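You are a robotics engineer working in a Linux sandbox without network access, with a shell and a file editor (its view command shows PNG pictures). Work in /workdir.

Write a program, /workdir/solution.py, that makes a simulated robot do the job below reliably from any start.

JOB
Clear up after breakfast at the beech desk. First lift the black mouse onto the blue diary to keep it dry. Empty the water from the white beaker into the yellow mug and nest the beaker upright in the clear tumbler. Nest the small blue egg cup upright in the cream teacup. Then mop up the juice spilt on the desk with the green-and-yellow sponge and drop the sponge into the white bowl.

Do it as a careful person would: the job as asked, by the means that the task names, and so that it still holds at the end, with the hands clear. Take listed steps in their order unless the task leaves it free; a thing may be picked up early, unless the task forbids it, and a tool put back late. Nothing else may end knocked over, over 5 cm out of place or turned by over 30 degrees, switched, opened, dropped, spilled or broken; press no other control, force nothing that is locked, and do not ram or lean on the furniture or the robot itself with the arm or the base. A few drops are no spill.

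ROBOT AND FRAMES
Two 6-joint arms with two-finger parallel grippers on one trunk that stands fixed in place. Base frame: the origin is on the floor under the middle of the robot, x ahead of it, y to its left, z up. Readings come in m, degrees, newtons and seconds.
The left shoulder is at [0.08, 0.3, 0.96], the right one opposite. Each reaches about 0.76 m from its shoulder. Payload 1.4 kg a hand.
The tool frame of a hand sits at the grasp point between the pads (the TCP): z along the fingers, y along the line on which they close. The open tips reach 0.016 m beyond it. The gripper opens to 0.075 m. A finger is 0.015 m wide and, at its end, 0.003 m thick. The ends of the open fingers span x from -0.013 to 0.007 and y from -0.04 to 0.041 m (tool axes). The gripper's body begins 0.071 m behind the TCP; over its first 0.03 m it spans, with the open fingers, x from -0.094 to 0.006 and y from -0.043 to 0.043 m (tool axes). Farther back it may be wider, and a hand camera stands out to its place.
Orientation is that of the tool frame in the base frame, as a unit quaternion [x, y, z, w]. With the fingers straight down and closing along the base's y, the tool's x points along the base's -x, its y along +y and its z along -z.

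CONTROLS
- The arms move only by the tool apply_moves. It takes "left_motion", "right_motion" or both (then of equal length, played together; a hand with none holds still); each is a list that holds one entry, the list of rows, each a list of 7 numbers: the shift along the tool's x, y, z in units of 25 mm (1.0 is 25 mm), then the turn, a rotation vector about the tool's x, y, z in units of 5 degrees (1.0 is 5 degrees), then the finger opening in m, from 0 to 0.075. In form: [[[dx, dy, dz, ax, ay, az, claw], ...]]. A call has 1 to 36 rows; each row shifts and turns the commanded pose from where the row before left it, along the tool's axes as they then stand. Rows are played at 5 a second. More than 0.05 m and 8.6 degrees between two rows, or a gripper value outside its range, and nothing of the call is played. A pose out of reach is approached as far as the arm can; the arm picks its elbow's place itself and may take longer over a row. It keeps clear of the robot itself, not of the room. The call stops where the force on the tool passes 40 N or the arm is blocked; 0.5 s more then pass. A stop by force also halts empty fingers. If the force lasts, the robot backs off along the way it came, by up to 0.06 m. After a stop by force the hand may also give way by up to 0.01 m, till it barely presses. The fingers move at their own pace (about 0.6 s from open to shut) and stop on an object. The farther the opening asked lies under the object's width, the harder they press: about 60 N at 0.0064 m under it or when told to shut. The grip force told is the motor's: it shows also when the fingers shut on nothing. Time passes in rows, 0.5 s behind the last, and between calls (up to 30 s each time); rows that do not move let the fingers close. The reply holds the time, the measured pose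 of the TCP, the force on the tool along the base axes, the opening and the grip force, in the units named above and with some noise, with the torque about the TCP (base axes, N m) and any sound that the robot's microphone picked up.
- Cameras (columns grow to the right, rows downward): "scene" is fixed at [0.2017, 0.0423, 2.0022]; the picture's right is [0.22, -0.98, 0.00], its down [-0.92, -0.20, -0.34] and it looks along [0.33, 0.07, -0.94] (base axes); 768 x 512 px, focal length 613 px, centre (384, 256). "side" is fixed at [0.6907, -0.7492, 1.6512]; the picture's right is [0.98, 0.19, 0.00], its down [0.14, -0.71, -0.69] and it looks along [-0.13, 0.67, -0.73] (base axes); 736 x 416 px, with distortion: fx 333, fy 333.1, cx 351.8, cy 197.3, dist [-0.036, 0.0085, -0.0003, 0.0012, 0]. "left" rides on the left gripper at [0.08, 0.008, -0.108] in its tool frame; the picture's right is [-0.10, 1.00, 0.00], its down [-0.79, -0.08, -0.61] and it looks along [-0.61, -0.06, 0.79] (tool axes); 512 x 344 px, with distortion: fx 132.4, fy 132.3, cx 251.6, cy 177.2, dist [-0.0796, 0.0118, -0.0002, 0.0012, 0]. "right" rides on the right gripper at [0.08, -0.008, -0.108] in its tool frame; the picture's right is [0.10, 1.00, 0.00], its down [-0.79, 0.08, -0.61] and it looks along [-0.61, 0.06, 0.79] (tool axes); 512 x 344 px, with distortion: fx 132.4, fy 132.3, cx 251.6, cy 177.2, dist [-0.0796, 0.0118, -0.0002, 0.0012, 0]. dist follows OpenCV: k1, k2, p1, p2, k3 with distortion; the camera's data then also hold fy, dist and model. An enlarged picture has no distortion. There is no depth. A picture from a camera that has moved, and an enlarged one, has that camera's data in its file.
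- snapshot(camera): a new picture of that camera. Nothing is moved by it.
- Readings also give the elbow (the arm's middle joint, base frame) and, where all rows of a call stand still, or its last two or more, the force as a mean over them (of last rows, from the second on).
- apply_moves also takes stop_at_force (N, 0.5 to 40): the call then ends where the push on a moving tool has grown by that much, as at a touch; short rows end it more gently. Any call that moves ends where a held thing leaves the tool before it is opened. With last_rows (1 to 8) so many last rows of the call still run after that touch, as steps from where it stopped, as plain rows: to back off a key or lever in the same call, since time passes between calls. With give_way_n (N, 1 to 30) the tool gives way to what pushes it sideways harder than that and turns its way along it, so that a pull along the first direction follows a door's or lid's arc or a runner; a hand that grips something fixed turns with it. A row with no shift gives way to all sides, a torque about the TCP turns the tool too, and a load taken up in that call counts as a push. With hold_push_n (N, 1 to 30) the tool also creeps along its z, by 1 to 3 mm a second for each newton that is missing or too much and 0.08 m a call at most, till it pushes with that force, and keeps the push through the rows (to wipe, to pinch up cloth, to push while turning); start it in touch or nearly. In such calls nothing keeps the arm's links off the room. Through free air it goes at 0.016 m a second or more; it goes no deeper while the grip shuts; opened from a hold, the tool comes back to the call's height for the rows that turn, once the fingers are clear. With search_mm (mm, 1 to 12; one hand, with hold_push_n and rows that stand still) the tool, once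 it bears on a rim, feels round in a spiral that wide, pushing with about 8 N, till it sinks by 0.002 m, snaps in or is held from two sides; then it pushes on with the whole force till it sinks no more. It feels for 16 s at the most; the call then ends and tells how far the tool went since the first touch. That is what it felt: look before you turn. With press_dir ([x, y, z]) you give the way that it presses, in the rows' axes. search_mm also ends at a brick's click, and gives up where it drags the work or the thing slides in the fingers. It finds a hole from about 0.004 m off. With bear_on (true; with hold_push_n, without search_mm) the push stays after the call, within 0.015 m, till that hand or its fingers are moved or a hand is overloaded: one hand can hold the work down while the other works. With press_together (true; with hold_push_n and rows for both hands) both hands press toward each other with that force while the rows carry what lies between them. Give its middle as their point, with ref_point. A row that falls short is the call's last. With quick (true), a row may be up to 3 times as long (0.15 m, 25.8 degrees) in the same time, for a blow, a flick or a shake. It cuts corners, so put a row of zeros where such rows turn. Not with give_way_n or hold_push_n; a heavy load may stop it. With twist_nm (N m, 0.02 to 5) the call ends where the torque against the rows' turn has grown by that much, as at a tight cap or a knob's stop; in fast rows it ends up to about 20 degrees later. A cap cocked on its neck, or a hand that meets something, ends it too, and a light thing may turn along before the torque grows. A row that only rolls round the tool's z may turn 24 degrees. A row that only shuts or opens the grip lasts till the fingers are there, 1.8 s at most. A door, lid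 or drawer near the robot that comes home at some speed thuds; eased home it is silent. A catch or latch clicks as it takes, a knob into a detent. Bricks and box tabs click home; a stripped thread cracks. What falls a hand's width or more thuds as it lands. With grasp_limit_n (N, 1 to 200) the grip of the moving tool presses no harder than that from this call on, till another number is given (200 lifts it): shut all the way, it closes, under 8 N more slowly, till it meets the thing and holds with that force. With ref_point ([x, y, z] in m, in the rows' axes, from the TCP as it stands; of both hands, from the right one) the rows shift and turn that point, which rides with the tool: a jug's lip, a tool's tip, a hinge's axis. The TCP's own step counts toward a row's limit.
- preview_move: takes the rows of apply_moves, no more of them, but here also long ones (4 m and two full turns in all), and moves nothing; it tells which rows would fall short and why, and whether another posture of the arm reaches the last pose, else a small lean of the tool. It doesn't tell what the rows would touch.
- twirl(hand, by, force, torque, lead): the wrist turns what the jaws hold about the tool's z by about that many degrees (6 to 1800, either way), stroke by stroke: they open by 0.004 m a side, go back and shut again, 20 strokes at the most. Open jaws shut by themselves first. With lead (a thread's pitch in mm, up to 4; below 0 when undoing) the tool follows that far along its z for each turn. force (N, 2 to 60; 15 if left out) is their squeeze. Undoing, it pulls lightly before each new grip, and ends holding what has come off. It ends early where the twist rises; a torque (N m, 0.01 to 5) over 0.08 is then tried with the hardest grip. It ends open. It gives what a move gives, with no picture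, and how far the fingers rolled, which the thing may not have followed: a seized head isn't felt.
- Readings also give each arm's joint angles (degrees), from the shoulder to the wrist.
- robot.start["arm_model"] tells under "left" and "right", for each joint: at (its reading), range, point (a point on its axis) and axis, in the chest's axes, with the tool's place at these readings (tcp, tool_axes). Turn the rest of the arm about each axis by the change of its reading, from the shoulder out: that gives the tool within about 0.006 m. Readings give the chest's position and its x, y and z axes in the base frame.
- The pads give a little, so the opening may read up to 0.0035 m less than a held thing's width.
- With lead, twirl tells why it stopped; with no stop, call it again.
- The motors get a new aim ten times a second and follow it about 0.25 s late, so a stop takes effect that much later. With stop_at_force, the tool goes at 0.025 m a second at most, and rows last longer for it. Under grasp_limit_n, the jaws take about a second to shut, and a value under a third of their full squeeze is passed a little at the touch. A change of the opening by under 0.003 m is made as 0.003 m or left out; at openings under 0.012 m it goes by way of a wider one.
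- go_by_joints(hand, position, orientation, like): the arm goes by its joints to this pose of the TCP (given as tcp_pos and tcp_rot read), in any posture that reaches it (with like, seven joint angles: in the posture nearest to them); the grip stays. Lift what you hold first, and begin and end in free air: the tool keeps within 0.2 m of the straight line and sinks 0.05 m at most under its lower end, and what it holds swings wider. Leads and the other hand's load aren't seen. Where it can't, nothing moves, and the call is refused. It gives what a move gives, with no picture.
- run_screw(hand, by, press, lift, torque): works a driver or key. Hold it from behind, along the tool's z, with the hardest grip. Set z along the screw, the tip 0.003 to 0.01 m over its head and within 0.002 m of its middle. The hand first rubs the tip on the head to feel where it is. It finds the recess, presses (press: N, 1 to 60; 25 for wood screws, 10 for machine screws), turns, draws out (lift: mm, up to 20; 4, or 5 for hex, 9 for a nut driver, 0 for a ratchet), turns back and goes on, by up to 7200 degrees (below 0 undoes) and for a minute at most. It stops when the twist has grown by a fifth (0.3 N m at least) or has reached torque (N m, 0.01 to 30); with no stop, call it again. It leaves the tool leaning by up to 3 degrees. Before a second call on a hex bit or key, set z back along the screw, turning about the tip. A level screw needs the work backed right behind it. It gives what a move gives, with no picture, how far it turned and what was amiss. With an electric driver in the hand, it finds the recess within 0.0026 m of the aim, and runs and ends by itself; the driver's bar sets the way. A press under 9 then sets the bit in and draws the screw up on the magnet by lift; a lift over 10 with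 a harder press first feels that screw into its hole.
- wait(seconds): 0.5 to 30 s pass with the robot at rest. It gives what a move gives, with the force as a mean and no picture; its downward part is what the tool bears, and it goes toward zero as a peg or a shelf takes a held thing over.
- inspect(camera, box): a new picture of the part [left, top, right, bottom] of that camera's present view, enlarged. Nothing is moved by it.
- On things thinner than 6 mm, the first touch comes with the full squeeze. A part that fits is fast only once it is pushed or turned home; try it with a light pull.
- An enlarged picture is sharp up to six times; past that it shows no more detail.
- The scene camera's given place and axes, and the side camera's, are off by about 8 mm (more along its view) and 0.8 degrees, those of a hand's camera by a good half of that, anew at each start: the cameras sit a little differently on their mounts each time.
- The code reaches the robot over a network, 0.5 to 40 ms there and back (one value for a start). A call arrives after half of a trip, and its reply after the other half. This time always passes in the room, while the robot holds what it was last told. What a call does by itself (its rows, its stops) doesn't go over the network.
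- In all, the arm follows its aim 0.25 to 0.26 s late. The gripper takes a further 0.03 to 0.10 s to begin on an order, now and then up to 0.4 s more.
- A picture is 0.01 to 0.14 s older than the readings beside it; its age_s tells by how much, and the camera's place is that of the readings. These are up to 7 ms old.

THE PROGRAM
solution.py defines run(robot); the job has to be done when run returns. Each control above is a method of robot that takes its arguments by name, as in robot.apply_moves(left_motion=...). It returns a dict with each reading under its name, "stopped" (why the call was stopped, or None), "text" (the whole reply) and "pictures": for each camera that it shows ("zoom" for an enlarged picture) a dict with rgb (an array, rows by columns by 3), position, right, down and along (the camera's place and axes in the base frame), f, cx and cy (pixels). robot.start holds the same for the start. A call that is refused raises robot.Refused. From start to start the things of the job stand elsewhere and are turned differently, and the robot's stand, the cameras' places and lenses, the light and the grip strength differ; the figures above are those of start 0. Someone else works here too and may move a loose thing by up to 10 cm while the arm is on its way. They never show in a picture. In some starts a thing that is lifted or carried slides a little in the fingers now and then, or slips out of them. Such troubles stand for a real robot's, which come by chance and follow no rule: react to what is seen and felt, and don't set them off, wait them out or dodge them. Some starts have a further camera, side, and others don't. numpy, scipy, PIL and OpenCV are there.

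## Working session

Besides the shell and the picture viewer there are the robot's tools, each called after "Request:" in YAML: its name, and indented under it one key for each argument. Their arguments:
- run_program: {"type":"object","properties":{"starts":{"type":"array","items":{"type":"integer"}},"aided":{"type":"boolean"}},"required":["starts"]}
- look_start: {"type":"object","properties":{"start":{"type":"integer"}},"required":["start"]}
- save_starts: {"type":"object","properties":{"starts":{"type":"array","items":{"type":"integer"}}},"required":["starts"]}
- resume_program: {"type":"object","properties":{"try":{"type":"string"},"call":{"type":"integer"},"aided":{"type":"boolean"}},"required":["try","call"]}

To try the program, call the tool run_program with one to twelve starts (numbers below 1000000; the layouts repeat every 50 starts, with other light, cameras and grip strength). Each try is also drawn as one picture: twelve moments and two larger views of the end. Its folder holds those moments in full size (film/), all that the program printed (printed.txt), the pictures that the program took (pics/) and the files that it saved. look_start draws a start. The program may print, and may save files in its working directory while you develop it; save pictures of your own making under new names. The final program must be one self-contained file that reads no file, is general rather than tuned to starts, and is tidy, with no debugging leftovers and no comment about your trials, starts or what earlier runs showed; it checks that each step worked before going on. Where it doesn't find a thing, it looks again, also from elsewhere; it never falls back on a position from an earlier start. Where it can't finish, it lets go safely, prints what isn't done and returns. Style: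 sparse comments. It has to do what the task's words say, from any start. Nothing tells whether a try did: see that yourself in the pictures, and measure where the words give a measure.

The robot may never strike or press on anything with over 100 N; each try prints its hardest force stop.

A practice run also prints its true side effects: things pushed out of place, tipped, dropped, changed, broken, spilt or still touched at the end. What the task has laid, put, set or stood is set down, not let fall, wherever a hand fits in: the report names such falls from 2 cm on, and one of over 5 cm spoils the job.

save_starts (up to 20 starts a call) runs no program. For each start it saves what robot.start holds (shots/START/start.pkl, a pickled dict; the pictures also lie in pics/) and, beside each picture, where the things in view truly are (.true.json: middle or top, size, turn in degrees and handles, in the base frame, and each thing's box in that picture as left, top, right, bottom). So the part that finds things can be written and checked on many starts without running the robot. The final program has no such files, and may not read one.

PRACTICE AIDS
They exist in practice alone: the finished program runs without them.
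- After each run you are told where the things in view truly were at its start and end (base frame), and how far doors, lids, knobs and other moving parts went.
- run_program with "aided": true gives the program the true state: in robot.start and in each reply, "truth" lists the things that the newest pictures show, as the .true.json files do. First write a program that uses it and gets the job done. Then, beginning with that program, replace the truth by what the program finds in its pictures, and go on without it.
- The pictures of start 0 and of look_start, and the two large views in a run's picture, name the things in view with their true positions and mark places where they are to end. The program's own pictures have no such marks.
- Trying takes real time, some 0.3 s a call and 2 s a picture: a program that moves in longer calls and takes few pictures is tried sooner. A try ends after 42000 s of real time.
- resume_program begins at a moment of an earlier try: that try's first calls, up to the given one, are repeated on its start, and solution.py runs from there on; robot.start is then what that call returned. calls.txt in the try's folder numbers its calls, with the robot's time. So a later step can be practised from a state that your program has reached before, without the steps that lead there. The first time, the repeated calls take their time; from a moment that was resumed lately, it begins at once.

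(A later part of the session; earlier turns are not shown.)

```bash
cd /workdir && ls src runs | head -80 && wc -l src/*.py solution.py && cat exp/e9.py
```

```text
runs:
003_start0
004_start0
005_start0
005_start4
005_start7
006_start1
007_start1
007_start12
007_start17
007_start2
007_start23
007_start3
007_start6
007_start9
008_start12
008_start3
008_start9
009_start3
009_start6
010_start3
011_start12
011_start3
011_start5
011_start9
012_start12
013_start12
013_start5
014_start109
014_start159
014_start59
014_start9
015_start1
015_start10
015_start17
015_start2
015_start23
015_start37
015_start4
015_start7
016_start1
016_start10
016_start11
016_start2
016_start23
016_start37
016_start39
016_start9
017_start1
017_start10
017_start17
017_start2
017_start23
017_start39
017_start4
017_start7
018_start1
018_start10
018_start17
018_start31
018_start39
018_start7
019_start23
019_start31
019_start39
019_start4
019_start7
019_start89
020_start0
020_start14
020_start15
020_start18
020_start22
020_start24
020_start26
020_start6
021_start58
021_start61
021_start63
021_start66
    63 src/a_base.py
   112 src/b_shapes.py
   300 src/c_view.py
   120 src/d_arm.py
   290 src/e_survey.py
   274 src/f_hand.py
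   321 src/g_plan.py
   503 src/h_job.py
  2092 solution.py
  4075 total
FEW_DROPS=4
def main(job):
    n=[0]; nd=Job.nudge
    def nudge(j,hand,name,opening,poses):
        n[0]+=1
        if n[0]>8: raise Hopeless('enough')
        t=j.scene.things[name]; log('plan nudge',len(poses),'from',poses[0][0]*1000,'to',poses[-1][0]*1000,hpb(poses[0][1]),hpb(poses[-1][1]))
        rise=Hand.rise
        def r(h,*a,**k):
            film(j,'n%d'%n[0],t.p,0.13); Hand.rise=rise; return rise(h,*a,**k)
        Hand.rise=r
        try: return nd(j,hand,name,opening,poses)
        finally: Hand.rise=rise
    Job.nudge=nudge
    ez=Job.easiest
    def easiest(j,scene,name,*a,**k):
        r=ez(j,scene,name,*a,**k); log('easiest',name,'%.1f'%r[0],'grip' if r[1] else 'nudge',r[3].name); return r
    Job.easiest=easiest
    po=Job.pour
    def pour(j,hand,plan): log('pour plan',plan); return po(j,hand,plan)
    Job.pour=pour
    st=strokes
    def strokes2(h,sc,w):
        r=st(h,sc,w); log("== strokes",len(w),w.mean(0)[:2]*1000,len(r[1])); return r
    globals()["strokes"]=strokes2
    job.run()
```

```bash
cd /workdir && cat src/h_job.py
```

```text
# ---------------------------------------------------------------- the job

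HOSTS = {"mouse": "diary", "beaker": "tumbler", "egg cup": "teacup", "sponge": "bowl"}
RELAY = 40.0
FEW_DROPS = 60


class Job:
    def __init__(self, robot):
        self.robot = robot
        self.offsets = Offsets()
        self.hands = [Hand(robot, name, self.offsets) for name in ("left", "right")]
        self.scene = Scene()
        self.lift = None
        self.puddle = self.wet = None
        self.plainest = 0.25
        self.rounds = self.water_rounds = 0
        self.poured = self.made_way = False
        self.worst_pour = 12.0
        self.doubts = []

    # -- seeing

    def zoom(self, camera, box):
        return self.robot.inspect(camera=camera, box=[int(v) for v in box])["pictures"]["zoom"]

    def overhead(self):
        """The overhead camera's whole view, and enlarged ones of the desk."""
        view, tiles = View(self.robot.snapshot(camera="scene")["pictures"]["scene"]), []
        x, y = grid(np.arange(0.46, 0.79, 0.02), np.arange(-0.6, 0.7, 0.02))
        seen = view.project(np.c_[x, y, 0 * x + DESK + 0.04])
        for corner in np.array(grid(range(3), range(3))).T * view.size * 0.325:
            if np.all((seen > corner + 8) & (seen < corner + view.size * 0.35 - 8), 1).any():
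                tiles.append(View(self.zoom("scene", np.r_[corner, corner + view.size * 0.35])))
        return [view, *tiles]

    def survey(self):
        """Draws the hands back and finds everything from above."""
        for hand in self.hands:
            self.park(hand)
        views = self.overhead()
        if self.lift is None:
            finder = Finder(plan_view(views))
            self.lift = finder.height_error(list(self.locate(finder, {}).values()))
        finder = Finder(plan_view(views, self.lift))
        scene, before = self.scene, self.scene.things
        scene.hosts = {}
        scene.things = self.locate(finder, {})
        self.doubts = [name for name in self.doubts
                       if name in before and name in scene.things and norm(before[name].p - scene.things[name].p) < 0.01]
        scene.view, scene.edge = finder.view, scene.edge or finder.front_edge()
        scene.clutter = finder.clutter(list(scene.things.values()), scene.edge)
        self.find_puddle(finder)
        if self.rounds and self.wet is None:
            self.wet = self.left_over(views[0])

    def locate(self, finder, known):
        """Adds what the finder sees to the things already known."""
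        found = dict(known)
        held = [hand.held.name for hand in self.hands if hand.held]
        for name in NAMES:
            if name not in held and name not in found:
                value, guest = finder.guest(name, found.get(HOSTS.get(name)))
                thing = finder.find(name, list(found.values()), value, self.scene.things.get(name)) or guest
                self.scene.hosts.pop(name, None)
                if thing:
                    found[name] = thing
                    if thing is guest:
                        self.scene.hosts[name] = HOSTS[name]
        for name in HANDLE:
            if name in found and name not in known:
                found[name].handle = finder.handle(found[name], list(found.values()))
        return found

    def find_puddle(self, finder):
        plain, points = finder.puddle(list(self.scene.things.values()), self.scene.edge)
        if plain > self.plainest and not self.rounds:
            self.plainest, self.puddle, self.wet = plain, points, points

    def puddle_found(self):
        return self.plainest > 0.55 or self.rounds > 0

    def left_over(self, whole):
        """What a much enlarged overhead picture shows to be left of the puddle."""
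        middle = self.puddle.mean(0)
        corner = np.clip(whole.project(middle) - whole.size / 12, 0, whole.size * 5 / 6)
        view = View(self.zoom("scene", np.r_[corner, corner + whole.size / 6]))
        view.raw = cv2.GaussianBlur(view.raw, (0, 0), 1.2)
        wet = Finder(plan_view([view], self.lift)).wet(list(self.scene.things.values()), self.scene.edge)
        return wet[norm(wet - middle) < norm(self.puddle - middle).max() + 0.025]

    def seek(self, found):
        """Looks over the desk with the hands' cameras till found() holds."""
        for y, hand in itertools.product((0.3, 0.1, 0.5), self.hands):
            if found():
                break
            if hand.held is None:
                self.get_ready(hand)
                place = np.array([0.56, hand.side * y, 1.03])
                hand.travel(self.scene, (place, tool(hand.outward(place), 38)), self.pace(hand), must=True)
                finder = Finder(plan_view([self.look(hand, check=False)]))
                self.scene.things = self.locate(finder, self.scene.things)
                if not self.puddle_found():
                    self.find_puddle(finder)
                self.park(hand)
        return found()

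    def need(self, name):
        if not self.seek(lambda: name in self.scene.things):
            raise Hopeless("the %s is not to be seen" % name)
        return self.scene.things[name]

    def hand_view(self, hand):
        """The hand camera's picture, placed in tool axes, with the hand itself masked."""
        view = tool_view(self.zoom(hand.name, WIDE_BOX), *hand.read)
        view.p = view.p + hand.mount
        for block in hand_blocks(hand.width):
            paint(view, view.hidden, block)
        return view

    def look_at_load(self, hand, view):
        """Finds how the held thing lies in the fingers: about as before, unless a slide fits much better."""
        best = 0.45, hand.held
        for scale, doubt in ((0.25, 0.0), (1.3, 0.1)):
            seen = copy.copy(view)
            spread = np.diag(np.square([0.006 * scale, 0.001, 0.006 * scale, 0.04 * scale, 0.12 * scale, 0.05 * scale]))
            fit(seen, [hand.held], {}, spread, np.zeros(3), start=search(seen, [hand.held], spread, np.zeros(3)))
            share, size = agreement(seen, [hand.held]).get(hand.held.name, (0, 0))
            if share - doubt > best[0] and size > 20:
                back = view.R @ seen.R.T
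                best = share, hand.held.moved(view.p + back @ (hand.held.p - seen.p), back @ hand.held.R)
            if best[0] > 0.85:
                break
        hand.held = best[1]

    def look(self, hand, focus=None, load=True, check=True):
        """Finds the hand's true pose from the things in its picture, and checks that they have stayed."""
        view = self.hand_view(hand)
        if hand.held:
            if load:
                self.look_at_load(hand, view)
            for piece in hand.held.pieces():
                paint(view, view.hidden, piece)
            view.hidden = cv2.dilate(view.hidden, disc(3))
        spread = self.offsets.fade(hand, hand.q)
        p, R = hand.pose
        place, axes = p + R @ view.p, R @ view.R
        view.p, view.R = place, axes
        things = [thing.moved() for thing in self.scene.things.values()]
        loose = {thing.name: np.array([0.001, 0.001, 0, 0, 0, 0 if thing.name in CUPS else 0.015]) for thing in things}
        for name in loose:
            if name == focus:
                loose[name] *= 2.5
            elif name in self.scene.hosts:
                loose[name] = np.array([0.005] * 3 + [0.08] * 3)
        _, left = fit(view, things, loose, spread, p, start=search(view, things, spread, p))
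        shares = agreement(view, things)
        for thing in things if check else ():
            share, size = shares.get(thing.name, (1, 0))
            if thing.name == focus:
                amiss = share < (0.55, 0.3, 0)[self.doubts.count(focus)]
            else:
                settled = thing.name in (*self.doubts, *self.scene.hosts, *self.scene.hosts.values())
                amiss = share < 0.2 and norm((thing.p - p)[:2]) < 0.13 and not settled
            if amiss and size > 22:
                self.doubts.append(thing.name)
                raise Trouble("the %s is not where it was" % thing.name)
        if sum(share * min(size, 60) for share, size in shares.values()) > 25:
            rotation = view.R @ axes.T
            self.offsets.learn(hand, hand.q, np.r_[view.p - rotation @ (place - p) - p, turn_of(rotation)], left)
            for thing in things:
                if thing.name == focus and shares.get(focus, (0, 0))[0] > 0.4:
                    self.scene.things[focus] = thing
        return view

    def get_ready(self, hand):
        """Finds where the hand's camera sits, and roughly where the hand is."""
        if hand.mount is not None:
            return
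        places = np.array([[0.45, hand.side * y, 0.925] for y in np.arange(0.14, 0.5, 0.03)])
        behind = places[:, None] * [1, 1, 0] + [[x, y, DESK] for x in (0.07, 0.11) for y in (-0.08, 0.08)]
        dark = self.scene.things.get("mouse")
        order = np.abs(np.abs(places[:, 1]) - 0.32) - (10 * np.minimum(gap(dark, behind).min(1), 0.04) if dark else 0)
        best = 0, np.zeros(3)
        for k in np.argsort(order)[:6:2]:
            hand.move((places[k], tool(0, 5)), speed=0.22)
            error, share = mount_error(tool_view(self.zoom(hand.name, FINGER_BOX), *hand.read), hand.width)
            best = max(best, (share, error), key=lambda pair: pair[0])
            if share > 0.6:
                break
        hand.mount = best[1]
        hand.move((np.array([0.53, hand.side * 0.24, 1.0]), tool(-8 * hand.side, 30)), speed=0.22)
        self.look(hand, check=False)

    # -- moving

    def park(self, hand):
        p, R = hand.pose
        goal = np.array([0.3, hand.side * 0.3, 0.96]), tool(0, 15)
        if hand.held:
            R = about(2, -bearing(np.cross(R[:, 1], UP))) @ R
            places = np.array([[x, hand.side * 0.32, 0.97] for x in np.arange(0.31, 0.45, 0.02)])
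            goal = places[np.argmax(np.minimum(hand.joints(places, R)[1], 8))], R
        if norm(p - goal[0]) < 0.04:
            return
        if self.scene.view is None:
            hand.move(goal, speed=0.22)
        else:
            hand.travel(self.scene, goal, self.pace(hand), must=True)

    def pace(self, hand):
        if hand.held is None:
            return 0.22
        return 0.09 if hand.held.name == "beaker" and not self.poured else 0.15

    def approach(self, hand, aim, focus):
        """Brings the hand to aim(), with a look on the way if that leads down between things."""
        poses = hand.free_route(self.scene, aim())
        if way_length(*poses[-2:]) > 0.025:
            hand.move(*poses[:-1], speed=self.pace(hand))
            self.look(hand, focus)
            poses = poses[-1:]
        hand.move(*poses[:-1], aim(), speed=min(self.pace(hand), 0.12 if len(poses) == 1 else 1))
        self.look(hand, focus)

    def line_up(self, hand, aim, focus, within=(0.004, 0.002, 0.005), inside=False, there=False):
        """Goes to aim() till a look finds the hand there: within so much ahead, aside and in height."""
        for count in range(4):
            if count or not there:
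                hand.move(aim(), speed=0.07)
            self.look(hand, focus, load=not inside, check=not inside)
            (p, R), goal = hand.pose, aim()[0]
            miss = np.abs((goal - p) @ about(2, bearing(np.cross(R[:, 1], UP)))) / within
            if miss.max() < 1:
                break
        if miss.max() > 3:
            raise Trouble("the %s hand does not get to its place" % hand.name)

    def following(self, name, p, R):
        """A pose that goes along with a thing as looks find it more exactly."""
        first = self.scene.things.get(name)

        def aim(lift=0.0):
            if first is None:
                return p + UP * lift, R
            now = self.scene.things[name]
            rotation = now.R @ first.R.T
            return now.p + rotation @ (p - first.p) + UP * lift, rotation @ R
        return aim

    def nudge(self, hand, name, opening, poses):
        aim = self.following(name, *poses[0])
        hand.opening = opening
        self.approach(hand, lambda: aim(0.035), name)
        self.line_up(hand, aim, name, (0.005, 0.004, 0.005))
        shift = aim()[0] - poses[0][0]
        hand.move((poses[1][0] + shift, poses[1][1]), speed=0.04, pressing=True)
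        hand.move(*[(p + shift, R) for p, R in poses[2:]], speed=0.07, pressing=True)
        hand.rise(0.06)

    def easiest(self, scene, name, later, may_nudge=True):
        plans = [(*taking(hand, scene, scene.things[name], later, may_nudge), hand) for hand in self.hands]
        return min(plans, key=lambda plan: plan[0])

    def take(self, name, later):
        """Picks a thing up, so that what comes later is easy. Returns the hand."""
        for hand in self.hands:
            if hand.mount is None:
                self.get_ready(hand)
                self.park(hand)
        for tries_left in range(5, -1, -1):
            self.need(name)
            cost, grip, nudge, hand = self.easiest(self.scene, name, later, tries_left > 0)
            if cost > 10 and self.make_way(name, later, cost):
                continue
            if cost >= NO / 2:
                raise Hopeless("no hand gets at the %s" % name)
            if grip:
                self.grasp(hand, name, *grip)
                return hand
            self.nudge(hand, name, *nudge)
            self.survey()
        raise Hopeless("the %s stays awkward to take" % name)

    def make_way(self, name, later, cost):
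        """Moves the egg cup aside if it stands where the hand has to go."""
        thing, cup = self.scene.things[name], self.scene.things.get("egg cup")
        if self.made_way or cup in (None, thing) or cup.name in self.scene.hosts or norm(cup.p - thing.p) > 0.22:
            return False
        easier, _, _, hand = self.easiest(self.scene.without(cup.name), name, later)
        if easier > cost - 8 or self.easiest(self.scene, cup.name, lambda *_: 0)[0] > 7:
            return False
        radius, angle = grid(np.arange(0, 0.17, 0.02), hand.outward(thing.p) + np.arange(120, 241, 10))
        self.set_aside(self.take(cup.name, lambda *_: 0), cup.p, thing.p + level(angle) * radius[:, None])
        self.made_way = True
        self.survey()
        return True

    def grasp(self, hand, name, p, R):
        aim = self.following(name, p, R)
        hand.opening = OPEN
        self.approach(hand, lambda: aim(HOVER), name)
        for _ in range(3):
            self.line_up(hand, lambda: aim(0.032), name)
            hand.move(aim(), speed=0.07, pressing=True)
            if hand.pose[0][2] < aim()[0][2] + 0.008:
                break
            hand.rise(0.025, 0.07)
        else:
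            raise Trouble("the fingers do not get down round the %s" % name)
        self.line_up(hand, aim, name, (0.005, 0.003, 0.004), there=True)
        hand.grip(0, grasp_limit_n=GRIP_FORCE[name])
        if hand.width < GRIP_WIDTH[name] * (0.4 if name == "sponge" else 0.8):
            raise Trouble("the fingers missed the %s" % name)
        hand.held, hand.held_width = in_hand(self.scene.things.pop(name), *hand.pose), hand.width
        hand.held.p[1] -= (hand.held.p - hand.held.R[:, 2] * (hand.held.p @ hand.held.R[:, 2]))[1]
        self.scene.hosts.pop(name, None)
        hand.rise(0.03, 0.06)
        self.look(hand)

    def put(self, hand, host):
        """Stands the held thing on or in a host and lets go."""
        cost, over, _, _ = placing(hand, self.scene, hand.held, host)
        if cost > NO / 2:
            raise Trouble("the %s is out of reach" % host.name)
        self.approach(hand, self.following(host.name, *over), host.name)
        host = self.scene.things.get(host.name, host)
        cost, over, there, short = placing(hand, self.scene, hand.held, host, hand.pose[1])
        if cost > NO / 2:
            raise Trouble("the hand does not fit by the %s" % host.name)
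        seat = self.following(host.name, *hand.carried_at(there))

        def aim(lift):
            return hand_pose(hand.held, *seat(lift))

        clear, snug = over[0][2] - there[0][2], host.name in ("teacup", "tumbler")
        within = (0.003, 0.003, 0.005) if snug else (0.006, 0.006, 0.006)
        self.line_up(hand, lambda: aim(clear - 0.008), host.name, within)
        if snug and clear > 0.045:
            self.line_up(hand, lambda: aim(0.02), host.name, within, inside=True)
        hand.move(aim(0 if short else -0.003), speed=0.05, pressing=True)
        thing, hand.held = hand.carried(), None
        self.scene.things[thing.name] = thing
        hand.grip(hand.width + 0.011 if snug else OPEN)
        hand.rise(0.06, 0.08)
        hand.opening = OPEN

    def set_aside(self, hand, toward, avoid=()):
        avoid = np.array([*avoid, *(() if self.puddle is None else self.puddle[::7])])
        spot = parking_spot(hand, self.scene, hand.held, toward * [1, 1, 0] + UP * DESK, avoid)
        if spot is None:
            raise Trouble("there is no room to put the %s down" % hand.held.name)
        self.put(hand, spot)

    def pour(self, hand, plan):
        def poses():
            p, R = pour_poses(hand.held, self.scene.things["mug"], *plan)
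            # The soft arm rises as the beaker gets lighter.
            return list(zip(p - UP * RELIEF[:, None], R))

        self.approach(hand, lambda: poses()[0], "mug")
        self.line_up(hand, lambda: poses()[0], "mug", (0.005, 0.005, 0.007))
        try:
            hand.move(poses()[1], speed=0.1)
            self.look(hand, "mug")
            hand.move(*poses()[2:], speed=0.04)
            for _ in range(3):
                self.robot.wait(seconds=1.5)
                self.look(hand, check=False)
                self.poured = hand.carried().R[2, 2] < np.cos(np.radians(TILTS[-1] - 7))
                if self.poured:
                    break
                hand.move(poses()[-1], speed=0.06)
        finally:
            if hand.held:
                tilt = np.degrees(np.arccos(hand.carried().R[2, 2]))
                hand.move(*poses()[:max(np.sum(TILTS < tilt - 5), 1)][::-1], speed=0.2)
        if not self.poured:
            raise Trouble("the beaker did not tip far enough")

    def wipe(self, hand, points):
        R, ends = strokes(hand, self.scene, points)

        def at(place, height):
            return hand_pose(hand.held, place + UP * height, R)

        for first, last in ends:
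            self.approach(hand, functools.partial(at, first, 0.025), None)
            beyond = 0.005 * unit(last - first)
            for place in (first, last + beyond, first - beyond):
                hand.move(at(place, -0.008), speed=0.04, pressing=True)
            hand.rise(0.03, 0.06)

    def still_wet(self):
        return self.puddle is None or self.wet is None or len(self.wet) > 0

    def mop(self, hand):
        """Mops up the juice, and then any water that has splashed and is more than a few drops."""
        while self.still_wet() and self.rounds < 5:
            self.rounds += 1
            self.wipe(hand, self.wet)
            self.wet = None
            self.survey()
        while self.water_rounds < 2 and "mug" in self.scene.things:
            self.water_rounds += 1
            things = self.scene.things
            splash = Finder(self.scene.view).splash(list(things.values()), self.scene.edge, things["mug"].p)
            if len(splash) < FEW_DROPS:
                break
            self.wipe(hand, splash)
            self.survey()

    # -- the steps

    def effort(self, hand, scene, held):
        """The cost of what is still to be done with a held thing; it is high if the other hand has to take over."""
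        cost = min(placing(hand, scene, held, scene.things[HOSTS[held.name]])[0], RELAY)
        if held.name == "beaker" and not self.poured:
            cost += min(pouring(hand, scene, held, scene.things["mug"])[0], self.worst_pour + 8)
        return cost

    def advance(self, name):
        """Takes a thing, uses it and puts it in its place, as far as one hand can."""
        self.need(HOSTS[name])
        to_pour = name == "beaker" and not self.poured
        if to_pour:
            self.need("mug")
        if name == "sponge":
            self.seek(self.puddle_found)
        hand = next((hand for hand in self.hands if hand.held), None) or self.take(name, self.effort)
        if hand.held.name != name:
            return self.set_aside(hand, hand.pose[0])
        if to_pour:
            cost, plan = pouring(hand, self.scene, hand.held, self.need("mug"))
            if cost > self.worst_pour:
                self.worst_pour *= 3
                return self.set_aside(hand, self.need("mug").p * [1, 0, 1])
            self.pour(hand, plan)
        if name == "sponge" and self.puddle is not None:
            self.mop(hand)
        host = self.need(HOSTS[name])
        if placing(hand, self.scene, hand.held, host)[0] > NO / 2:
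            return self.set_aside(hand, host.p * [1, 0, 1])
        return self.put(hand, host)

    def recover(self):
        """After a trouble: empty fingers open, and a low hand rises."""
        for hand in self.hands:
            if hand.held and hand.width < 0.55 * hand.held_width:
                hand.held = None
            with contextlib.suppress(Trouble, self.robot.Refused):
                if hand.held is None and hand.width < 0.07:
                    hand.grip(hand.opening or OPEN)
                if hand.pose[0][2] < DESK + 0.1:
                    hand.rise(0.045, 0.06)
                hand.opening = hand.opening if hand.held else OPEN

    def step(self, name):
        """Goes on till the overhead picture shows the thing in its place. Returns what is amiss, if anything."""
        amiss, self.doubts, fresh = "it did not stay there", [], self.scene.view is not None
        for _ in range(8):
            try:
                if not fresh:
                    self.survey()
                fresh = False
                if not any(hand.held for hand in self.hands):
                    self.need(name)
                    if self.scene.hosts.get(name) == HOSTS[name]:
                        return None
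                self.advance(name)
            except Exception as trouble:
                amiss = str(trouble)
                self.recover()
                if isinstance(trouble, Hopeless):
                    break
        self.let_go()
        return amiss

    def let_go(self):
        """Sets down whatever is still held, and draws the hands back."""
        for hand in self.hands:
            for _ in range(3):
                try:
                    if hand.held:
                        self.set_aside(hand, hand.pose[0])
                    self.survey()
                    break
                except Exception:
                    self.recover()

    def run(self):
        reasons = {name: self.step(name) for name in HOSTS}
        undone = ["the %s is not on or in the %s (%s)" % (name, host, reasons[name] or "it is not seen there at the end")
                  for name, host in HOSTS.items() if self.scene.hosts.get(name) != host]
        undone += ["the beaker is not emptied"] * (not self.poured) + ["the juice is not all mopped up"] * self.still_wet()
        undone += ["the %s is still in the hand" % hand.held.name for hand in self.hands if hand.held]
        print("Not done: " + "; ".join(undone) if undone else "All done.")


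def run(robot):
    Job(robot).run()
```

```bash
cd /workdir && python3 build.py exp/e9.py && grep -n "FEW_DROPS" solution.py && cat src/e_survey.py
```

```text
1487:FEW_DROPS = 60
1890:            if len(splash) < FEW_DROPS:
2062:FEW_DROPS=4


# ---------------------------------------------------------------- the desk from above

AREA = np.array([[0.9, 0.84, DESK], [0.36, -0.84, DESK]])
NAMES = ("diary", "bowl", "teacup", "mug", "tumbler", "beaker", "egg cup", "mouse", "sponge")
CUPS = NAMES[1:7]
CLUTTER_HEIGHT = 0.04
FAR = 0.85


def flattened(view, lift=0.0, pixel=0.001):
    """A view redrawn as if its camera looked straight down on the desk."""
    place = view.p + UP * lift
    f = (place[2] - DESK) / pixel
    size = tuple(np.round((AREA[0] - AREA[1])[1::-1] / pixel).astype(int))
    centre = (AREA[0] - place)[1::-1] / pixel
    rays = view.R.T @ np.array([[0, -1, centre[1]], [-1, 0, centre[0]], [0, 0, -f]])
    warp = np.array([[view.f, 0, view.centre[0]], [0, view.f, view.centre[1]], [0, 0, 1]]) @ rays
    shown = cv2.blur(np.pad(1 - view.hidden[3:-3, 3:-3], 3), (5, 5))
    rgb, shown = (cv2.warpPerspective(image, warp, size, flags=cv2.INTER_LINEAR | cv2.WARP_INVERSE_MAP)
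                  for image in (view.raw, shown))
    ahead = rays[2, 0] * np.arange(size[0]) + rays[2, 1] * np.arange(size[1])[:, None] + rays[2, 2] > 0
    picture = dict(rgb=rgb, f=f, cx=centre[0] + 0.5, cy=centre[1] + 0.5, position=place,
                   right=[0, -1, 0], down=[-1, 0, 0], along=[0, 0, -1])
    return picture, (shown * ahead).astype(np.float32)


def plan_view(views, lift=0.0):
    """Views from one place joined into one that looks straight down; later ones lie on top of the first."""
    joined, shown = flattened(views[0], lift)
    for view in views[1:]:
        picture, weight = flattened(view, lift)
        if weight.sum() > 100:
            rgb, weight = picture["rgb"], weight[..., None]
            gain = (joined["rgb"] * weight).sum((0, 1)) / (rgb * weight).sum((0, 1))
            joined["rgb"] += (np.minimum(rgb * gain, 255) - joined["rgb"]) * weight
    view = View(joined)
    view.hidden[shown < 0.5] = 1
    return view


def peaks(score, count, apart):
    score, found = score.copy(), []
    for _ in range(count):
        _, value, _, at = cv2.minMaxLoc(score)
        found.append((value, at))
        cv2.circle(score, at, apart, -1, -1)
    return found


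def round_patch(rim, weights):
    """Points of the desk within the circle that goes round a rim, and how much of the rim keeps to a circle."""
    rows = np.c_[2 * rim[:, :2], np.ones(len(rim)), norm(rim[:, :2]) ** 2] * weights[:, None]
    middle = np.r_[np.linalg.lstsq(rows[:, :3], rows[:, 3], rcond=None)[0][:2], DESK]
    radii = norm(rim - middle)
    usual, large = np.percentile(radii[weights > 0.5], (50, 90))
    points = middle + np.array(grid(*[np.arange(-0.06, 0.061, 0.003)] * 2, [0])).T
    return points[norm(points - middle) < large + 0.003], np.mean(weights * ramp(np.abs(radii - usual), 0.007, 0.004))


class Finder:
    """Looks for things in a plan view."""

    STEP = 2

    def __init__(self, view):
        self.view = view
        small = self.shrink(view.rgb)
        dx, dy = (cv2.Sobel(small, -1, *order) / 4 / (0.5 * norm(small)[..., None] + 40) for order in ((1, 0), (0, 1)))
        strength = (dx * dx + dy * dy).sum(-1) + 0.07 ** 2
        self.edges = (dx * dx - dy * dy).sum(-1) / strength, 2 * (dx * dy).sum(-1) / strength
        self.like = {name: self.shrink(like * (1 - view.hidden)) for name, like in view.like.items()}

    def shrink(self, image):
        return cv2.resize(image, None, fx=1 / self.STEP, fy=1 / self.STEP, interpolation=cv2.INTER_AREA)

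    def grid(self, z, extent):
        pixel = self.STEP * (self.view.p[2] - z) / self.view.f
        n = int(extent / pixel) + 1
        down, right = np.mgrid[-n:n + 1, -n:n + 1].astype(np.float32) * pixel
        return -down, -right

    def mean(self, image, kernel):
        return cv2.filter2D(image, -1, kernel.astype(np.float32) / kernel.sum(), borderType=cv2.BORDER_CONSTANT)

    def place(self, at, z, foot):
        return self.view.on_plane((np.array(at) + 0.5) * self.STEP - 0.5, z) * [1, 1, 0] + UP * foot

    def cups(self, name, foot):
        cup = Thing(name, UP * foot)
        x, y = self.grid(cup.top[2], cup.radius + 0.02)
        r = np.hypot(x, y) + 1e-6
        ring = np.exp(-0.5 * ((r - cup.radius + 0.001) / 0.0015) ** 2)
        kernels = (y * y - x * x) / r ** 2, 2 * x * y / r ** 2
        score = sum(cv2.filter2D(e, -1, (ring * k / ring.sum()).astype(np.float32)) for e, k in zip(self.edges, kernels))
        if name != "tumbler":
            score *= ramp(self.mean(self.like["white"], r < cup.radius - 0.003), 0.0, 0.4)
        if name in ("mug", "egg cup"):
            coloured = ramp(self.mean(self.like[HUE[name]], r < cup.radius + 0.015), -0.01, 0.05)
            # Seen from right above, a cup shows none of its colour.
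            score *= np.maximum(coloured, 0.7 * ramp(score, 0.72, 0.84))
        return [(value, Thing(name, self.place(at, cup.top[2], foot))) for value, at in peaks(score, 5, 12) if value > 0.12]

    def blocks(self, name, foot):
        half = PIECES[name][0].max(0)
        z = foot + half[2] * (0.5 if name == "mouse" else 1)
        x, y = self.grid(z, norm(half[:2]) + 0.01)
        scores, yaws = [], np.arange(0, 180, 7.5 if name == "diary" else 15)
        for yaw in yaws:
            c, s, _ = level(yaw)
            a, b = np.abs(c * x + s * y), np.abs(c * y - s * x)
            inner, outer = ((np.hypot if name == "mouse" else np.maximum)(a / (half[0] + m), b / (half[1] + m)) < 1
                            for m in (0, 0.009))
            kernel = inner / inner.sum() - (outer & ~inner) / (outer & ~inner).sum()
            scores.append(cv2.filter2D(self.like[HUE[name]], -1, kernel.astype(np.float32)))
        best = np.argmax(scores, 0)
        return [(value, Thing(name, self.place(at, z, foot), about(2, yaws[best[at[::-1]]])))
                for value, at in peaks(np.max(scores, 0), 3, 25) if value > 0.2]

    def tries(self, name, foot=DESK):
        return (self.cups if name in CUPS else self.blocks)(name, foot)

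    def confirm(self, rough, others):
        """Fits a thing to the picture, from other starts too if need be: how well it lies there, and the thing."""
        loose, best = {rough.name: [0.01, 0.01, 0, 0, 0, 0 if rough.name in CUPS else 0.2]}, (0.0, rough)
        for skew, wide in ((0, ()), (0, (22, 15)), (-12, (15,)), (12, (15,))):
            thing = rough.moved(R=about(2, skew) @ rough.R)
            fit(self.view, [thing, *others], loose, reaches=(*wide, 9, 6, 4, 3), only=thing.name)
            share, size = agreement(self.view, [thing, *others], thing.name).get(thing.name, (0, 0))
            best = max(best, (share * min(1, size / 20), thing), key=lambda pair: pair[0])
            if best[0] > 0.9 or rough.name in CUPS:
                break
        return best

    def find(self, name, others, to_beat, before):
        """The likeliest place of a thing that stands on the desk, apart from the others."""
        best = 0.62, None
        for value, rough in self.tries(name):
            if value > to_beat and all(gap(other, rough.p + UP * 0.01) > 0.012 for other in others):
                share, thing = self.confirm(rough, others)
                stayed = before is not None and norm(before.p - thing.p) < 0.01
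                score = share + 0.3 * value + 0.15 * stayed - 0.3 * ramp(thing.p[0], 0.75, 0.82)
                best = max(best, (score, thing), key=lambda pair: pair[0])
        return best[1]

    def guest(self, name, host):
        """How plainly the thing stands on or in its host, and the thing there."""
        for value, thing in self.tries(name, host.p[2] + FLOOR[host.name]) if host else ():
            x, y, _ = np.abs((thing.p - host.p) @ host.R)
            inside = x < 0.08 and y < 0.035 if host.name == "diary" else np.hypot(x, y) < host.radius - 0.6 * thing.radius
            if inside and value > 0.3:
                return value, thing
        return 0.0, None

    def handle(self, cup, things):
        angles = np.arange(0, 360, 4.0)
        points = cup.p + level(angles)[:, None] * (cup.radius + np.linspace(0.008, 0.022, 5))[:, None]
        bodies = self.covered([thing.moved(handle=False) for thing in things], 2)
        like = self.view.like[HUE[cup.name]] * (1 - bodies) + 0.25 * bodies
        score = sum(sample(like, self.view.project(points + UP * cup.height * part)).mean(1) for part in (0.4, 0.6, 0.8))
        beside = np.maximum(np.roll(score, 6), np.roll(score, -6))
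        return float(angles[np.argmax(score + np.roll(score, 1) + np.roll(score, -1) - 2 * beside)])

    def covered(self, things, margin):
        mask = np.zeros_like(self.view.hidden)
        for thing in things:
            for piece in thing.pieces() + thing.handle_piece():
                paint(self.view, mask, piece)
        return cv2.dilate(mask, disc(margin))

    def height_error(self, things):
        """By how much the camera is higher than given, from the sizes of the things."""
        rows = []
        for name, (P, g, offset, plain) in measure(self.view, things, 4).items():
            if name in ("diary", "bowl", "teacup", "mug", "beaker"):
                lever = np.sum(g * (P - P.mean(0)) * [1, 1, 0], 1)
                shifts = np.c_[g[:, :2]] * np.sqrt(plain)[:, None]
                both = np.c_[lever, offset] * np.sqrt(plain)[:, None]
                rows.append(both - shifts @ np.linalg.lstsq(shifts, both, rcond=None)[0])
        lever, offset = np.concatenate(rows + [[[100.0, 0.0]]]).T
        return -float(lever @ offset / (lever @ lever)) * (self.view.p[2] - DESK)

    def front_edge(self):
        """A point of the desk's front edge, and the level direction from it onto the desk."""
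        x, heading = (grid.ravel() for grid in np.meshgrid(np.arange(AREA[1, 0], 0.62, 0.001), np.arange(-10, 10, 0.25)))
        middle, inward = np.c_[x, 0 * x, DESK + 0 * x], level(heading)
        points = middle[:, None] + np.cross(UP, inward)[:, None] * np.linspace(-0.55, 0.6, 24)[:, None]
        step = self.view.like["wood"] * np.log(self.view.rgb[..., 1] + 20)
        inside, beyond = (sample(step, self.view.project(points + inward[:, None] * d)) for d in (0.002, -0.002))
        k = np.argmax((inside - beyond).mean(1))
        return middle[k], inward[k]

    def ground(self):
        down, right = np.indices(self.view.hidden.shape)
        return self.view.on_plane(np.dstack([right, down]), DESK)

    def on_desk(self, edge, margin):
        return (self.ground - edge[0]) @ edge[1] > margin

    def desk_points(self, mask):
        return self.ground[::3, ::3][mask[::3, ::3] > 0]

    def clutter(self, things, edge):
        """Distance from whatever else stands on the desk."""
        other = (self.view.like["wood"] < 0.3) & (self.covered(things, 9) < 0.5) & self.on_desk(edge, 0.03)
        other = cv2.morphologyEx((other & (self.view.hidden < 0.5)).astype(np.uint8), cv2.MORPH_OPEN, disc(5))
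        return cv2.distanceTransform(1 - other, cv2.DIST_L2, 5) * (self.view.p[2] - DESK) / self.view.f

    def bare(self, things, edge):
        """Where the desk's own top is seen."""
        bare = (self.view.like["wood"] > 0.3) & (self.covered(things, 3) < 0.5) & self.on_desk(edge, 0.002)
        bare = cv2.morphologyEx((bare & (self.view.hidden < 0.5)).astype(np.uint8), cv2.MORPH_CLOSE, disc(2))
        return cv2.erode(bare, disc(3)).astype(np.float32)

    def puddle(self, things, edge):
        """The roundish patch that is more orange than the wood and has a sharp rim: how plain it is, and its points."""
        bare, tint = self.bare(things, edge), cv2.GaussianBlur(self.view.tint, (0, 0), 1.2)
        r = np.hypot(*self.grid(DESK, 0.06))
        score = 0
        for sign, zone in ((1, r < 0.036), (-1, (r > 0.044) & (r < 0.058))):
            share = self.mean(self.shrink(bare), zone)
            score = score + sign * self.mean(self.shrink(tint * bare), zone) / (share + 0.001) - (share < 0.3)
        best = 0.0, None
        for value, at in peaks(score, 16, 20):
            middle = self.place(at, DESK, DESK)
            spokes = middle + level(np.arange(0, 360, 6.0))[:, None] * np.arange(0.022, 0.072, 0.001)[:, None]
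            along, seen = (sample(image, self.view.project(spokes), 0) for image in (tint, bare))
            fall = (along[:, :-5] - along[:, 5:]) * (seen[:, :-5] * seen[:, 5:] > 0.9)
            sharp = ramp(fall.max(1) - np.maximum(np.median(fall, 1), 0), 0.03, 0.06)
            if np.mean(sharp > 0.5) > 0.3 and middle[0] < 0.76 and abs(middle[1]) < 0.7:
                points, share = round_patch(spokes[np.arange(len(spokes)), fall.argmax(1) + 5], sharp)
                best = max(best, (share * ramp(value, 0.0, 0.03), points), key=lambda pair: pair[0])
        return best

    def wet(self, things, edge):
        """Points of the desk by thin lines that are grey or cross the wood's grain, as a liquid's rim does."""
        bare, stroke = self.bare(things, edge), np.ones((1, 7), np.uint8)
        light = cv2.GaussianBlur(np.log(self.view.raw[..., 1] + 4), (3, 0), 0.5, sigmaY=1.1)
        cues = (cv2.morphologyEx(light, cv2.MORPH_CLOSE, stroke) - cv2.morphologyEx(light, cv2.MORPH_OPEN, stroke),
                cv2.morphologyEx(cv2.GaussianBlur(self.view.tint, (0, 0), 0.7), cv2.MORPH_BLACKHAT, disc(5)))
        plain = sum(cue * bare / max(np.percentile(cue[bare > 0], 80), 0.009) for cue in cues)
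        rims = cv2.dilate((cv2.GaussianBlur(plain, (0, 0), 1) > 4.7).astype(np.uint8), disc(4))
        return self.desk_points(rims)

    def splash(self, things, edge, source):
        """Points of the largest group of grey patches, as water makes on the wood, near a source."""
        grey = cv2.morphologyEx(cv2.GaussianBlur(self.view.tint, (0, 0), 1.0), cv2.MORPH_BLACKHAT, disc(20)) > 0.1
        grey &= (self.bare(things, edge) > 0) & self.on_desk(edge, 0.015) & (norm(self.ground - source) < 0.25)
        grey = cv2.morphologyEx(grey.astype(np.uint8), cv2.MORPH_OPEN, disc(3))
        _, groups = cv2.connectedComponents(cv2.dilate(grey, disc(20)))
        return self.desk_points(grey * (groups == np.bincount(groups[grey > 0], minlength=1).argmax()))


class Scene:
    """What stands where."""

    def __init__(self):
        self.things = {}
        self.hosts = {}
        self.view = self.edge = self.clutter = None

    def without(self, name):
        rest = copy.copy(self)
        rest.things = {other: thing for other, thing in self.things.items() if other != name}
        return rest

    def adding(self, thing):
        more = copy.copy(self)
        more.things = {**self.things, thing.name: thing}
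        return more

    def clutter_gap(self, points):
        flat = points.reshape(-1, 3) * [1, 1, 0] + UP * DESK
        right, down = np.clip(np.round(self.view.project(flat)), 0, self.view.size - 1).astype(int).T
        return outside(self.clutter[down, right].reshape(points.shape[:-1]) - 0.001, points[..., 2] - DESK - CLUTTER_HEIGHT)

    def gaps(self, points, skip=(), hollow=()):
        """How far the points are from everything but the desk top."""
        least = np.minimum(self.clutter_gap(points), FAR - points[..., 0])
        for name, thing in self.things.items():
            if name not in skip:
                near = norm(points - thing.p) < thing.radius + thing.height + 0.06
                if near.any():
                    least[near] = np.minimum(least[near], gap(thing, points[near], name in hollow))
        return least

    def desk_gaps(self, points):
        return outside(points[..., 2] - DESK, (self.edge[0] - points) @ self.edge[1])
```

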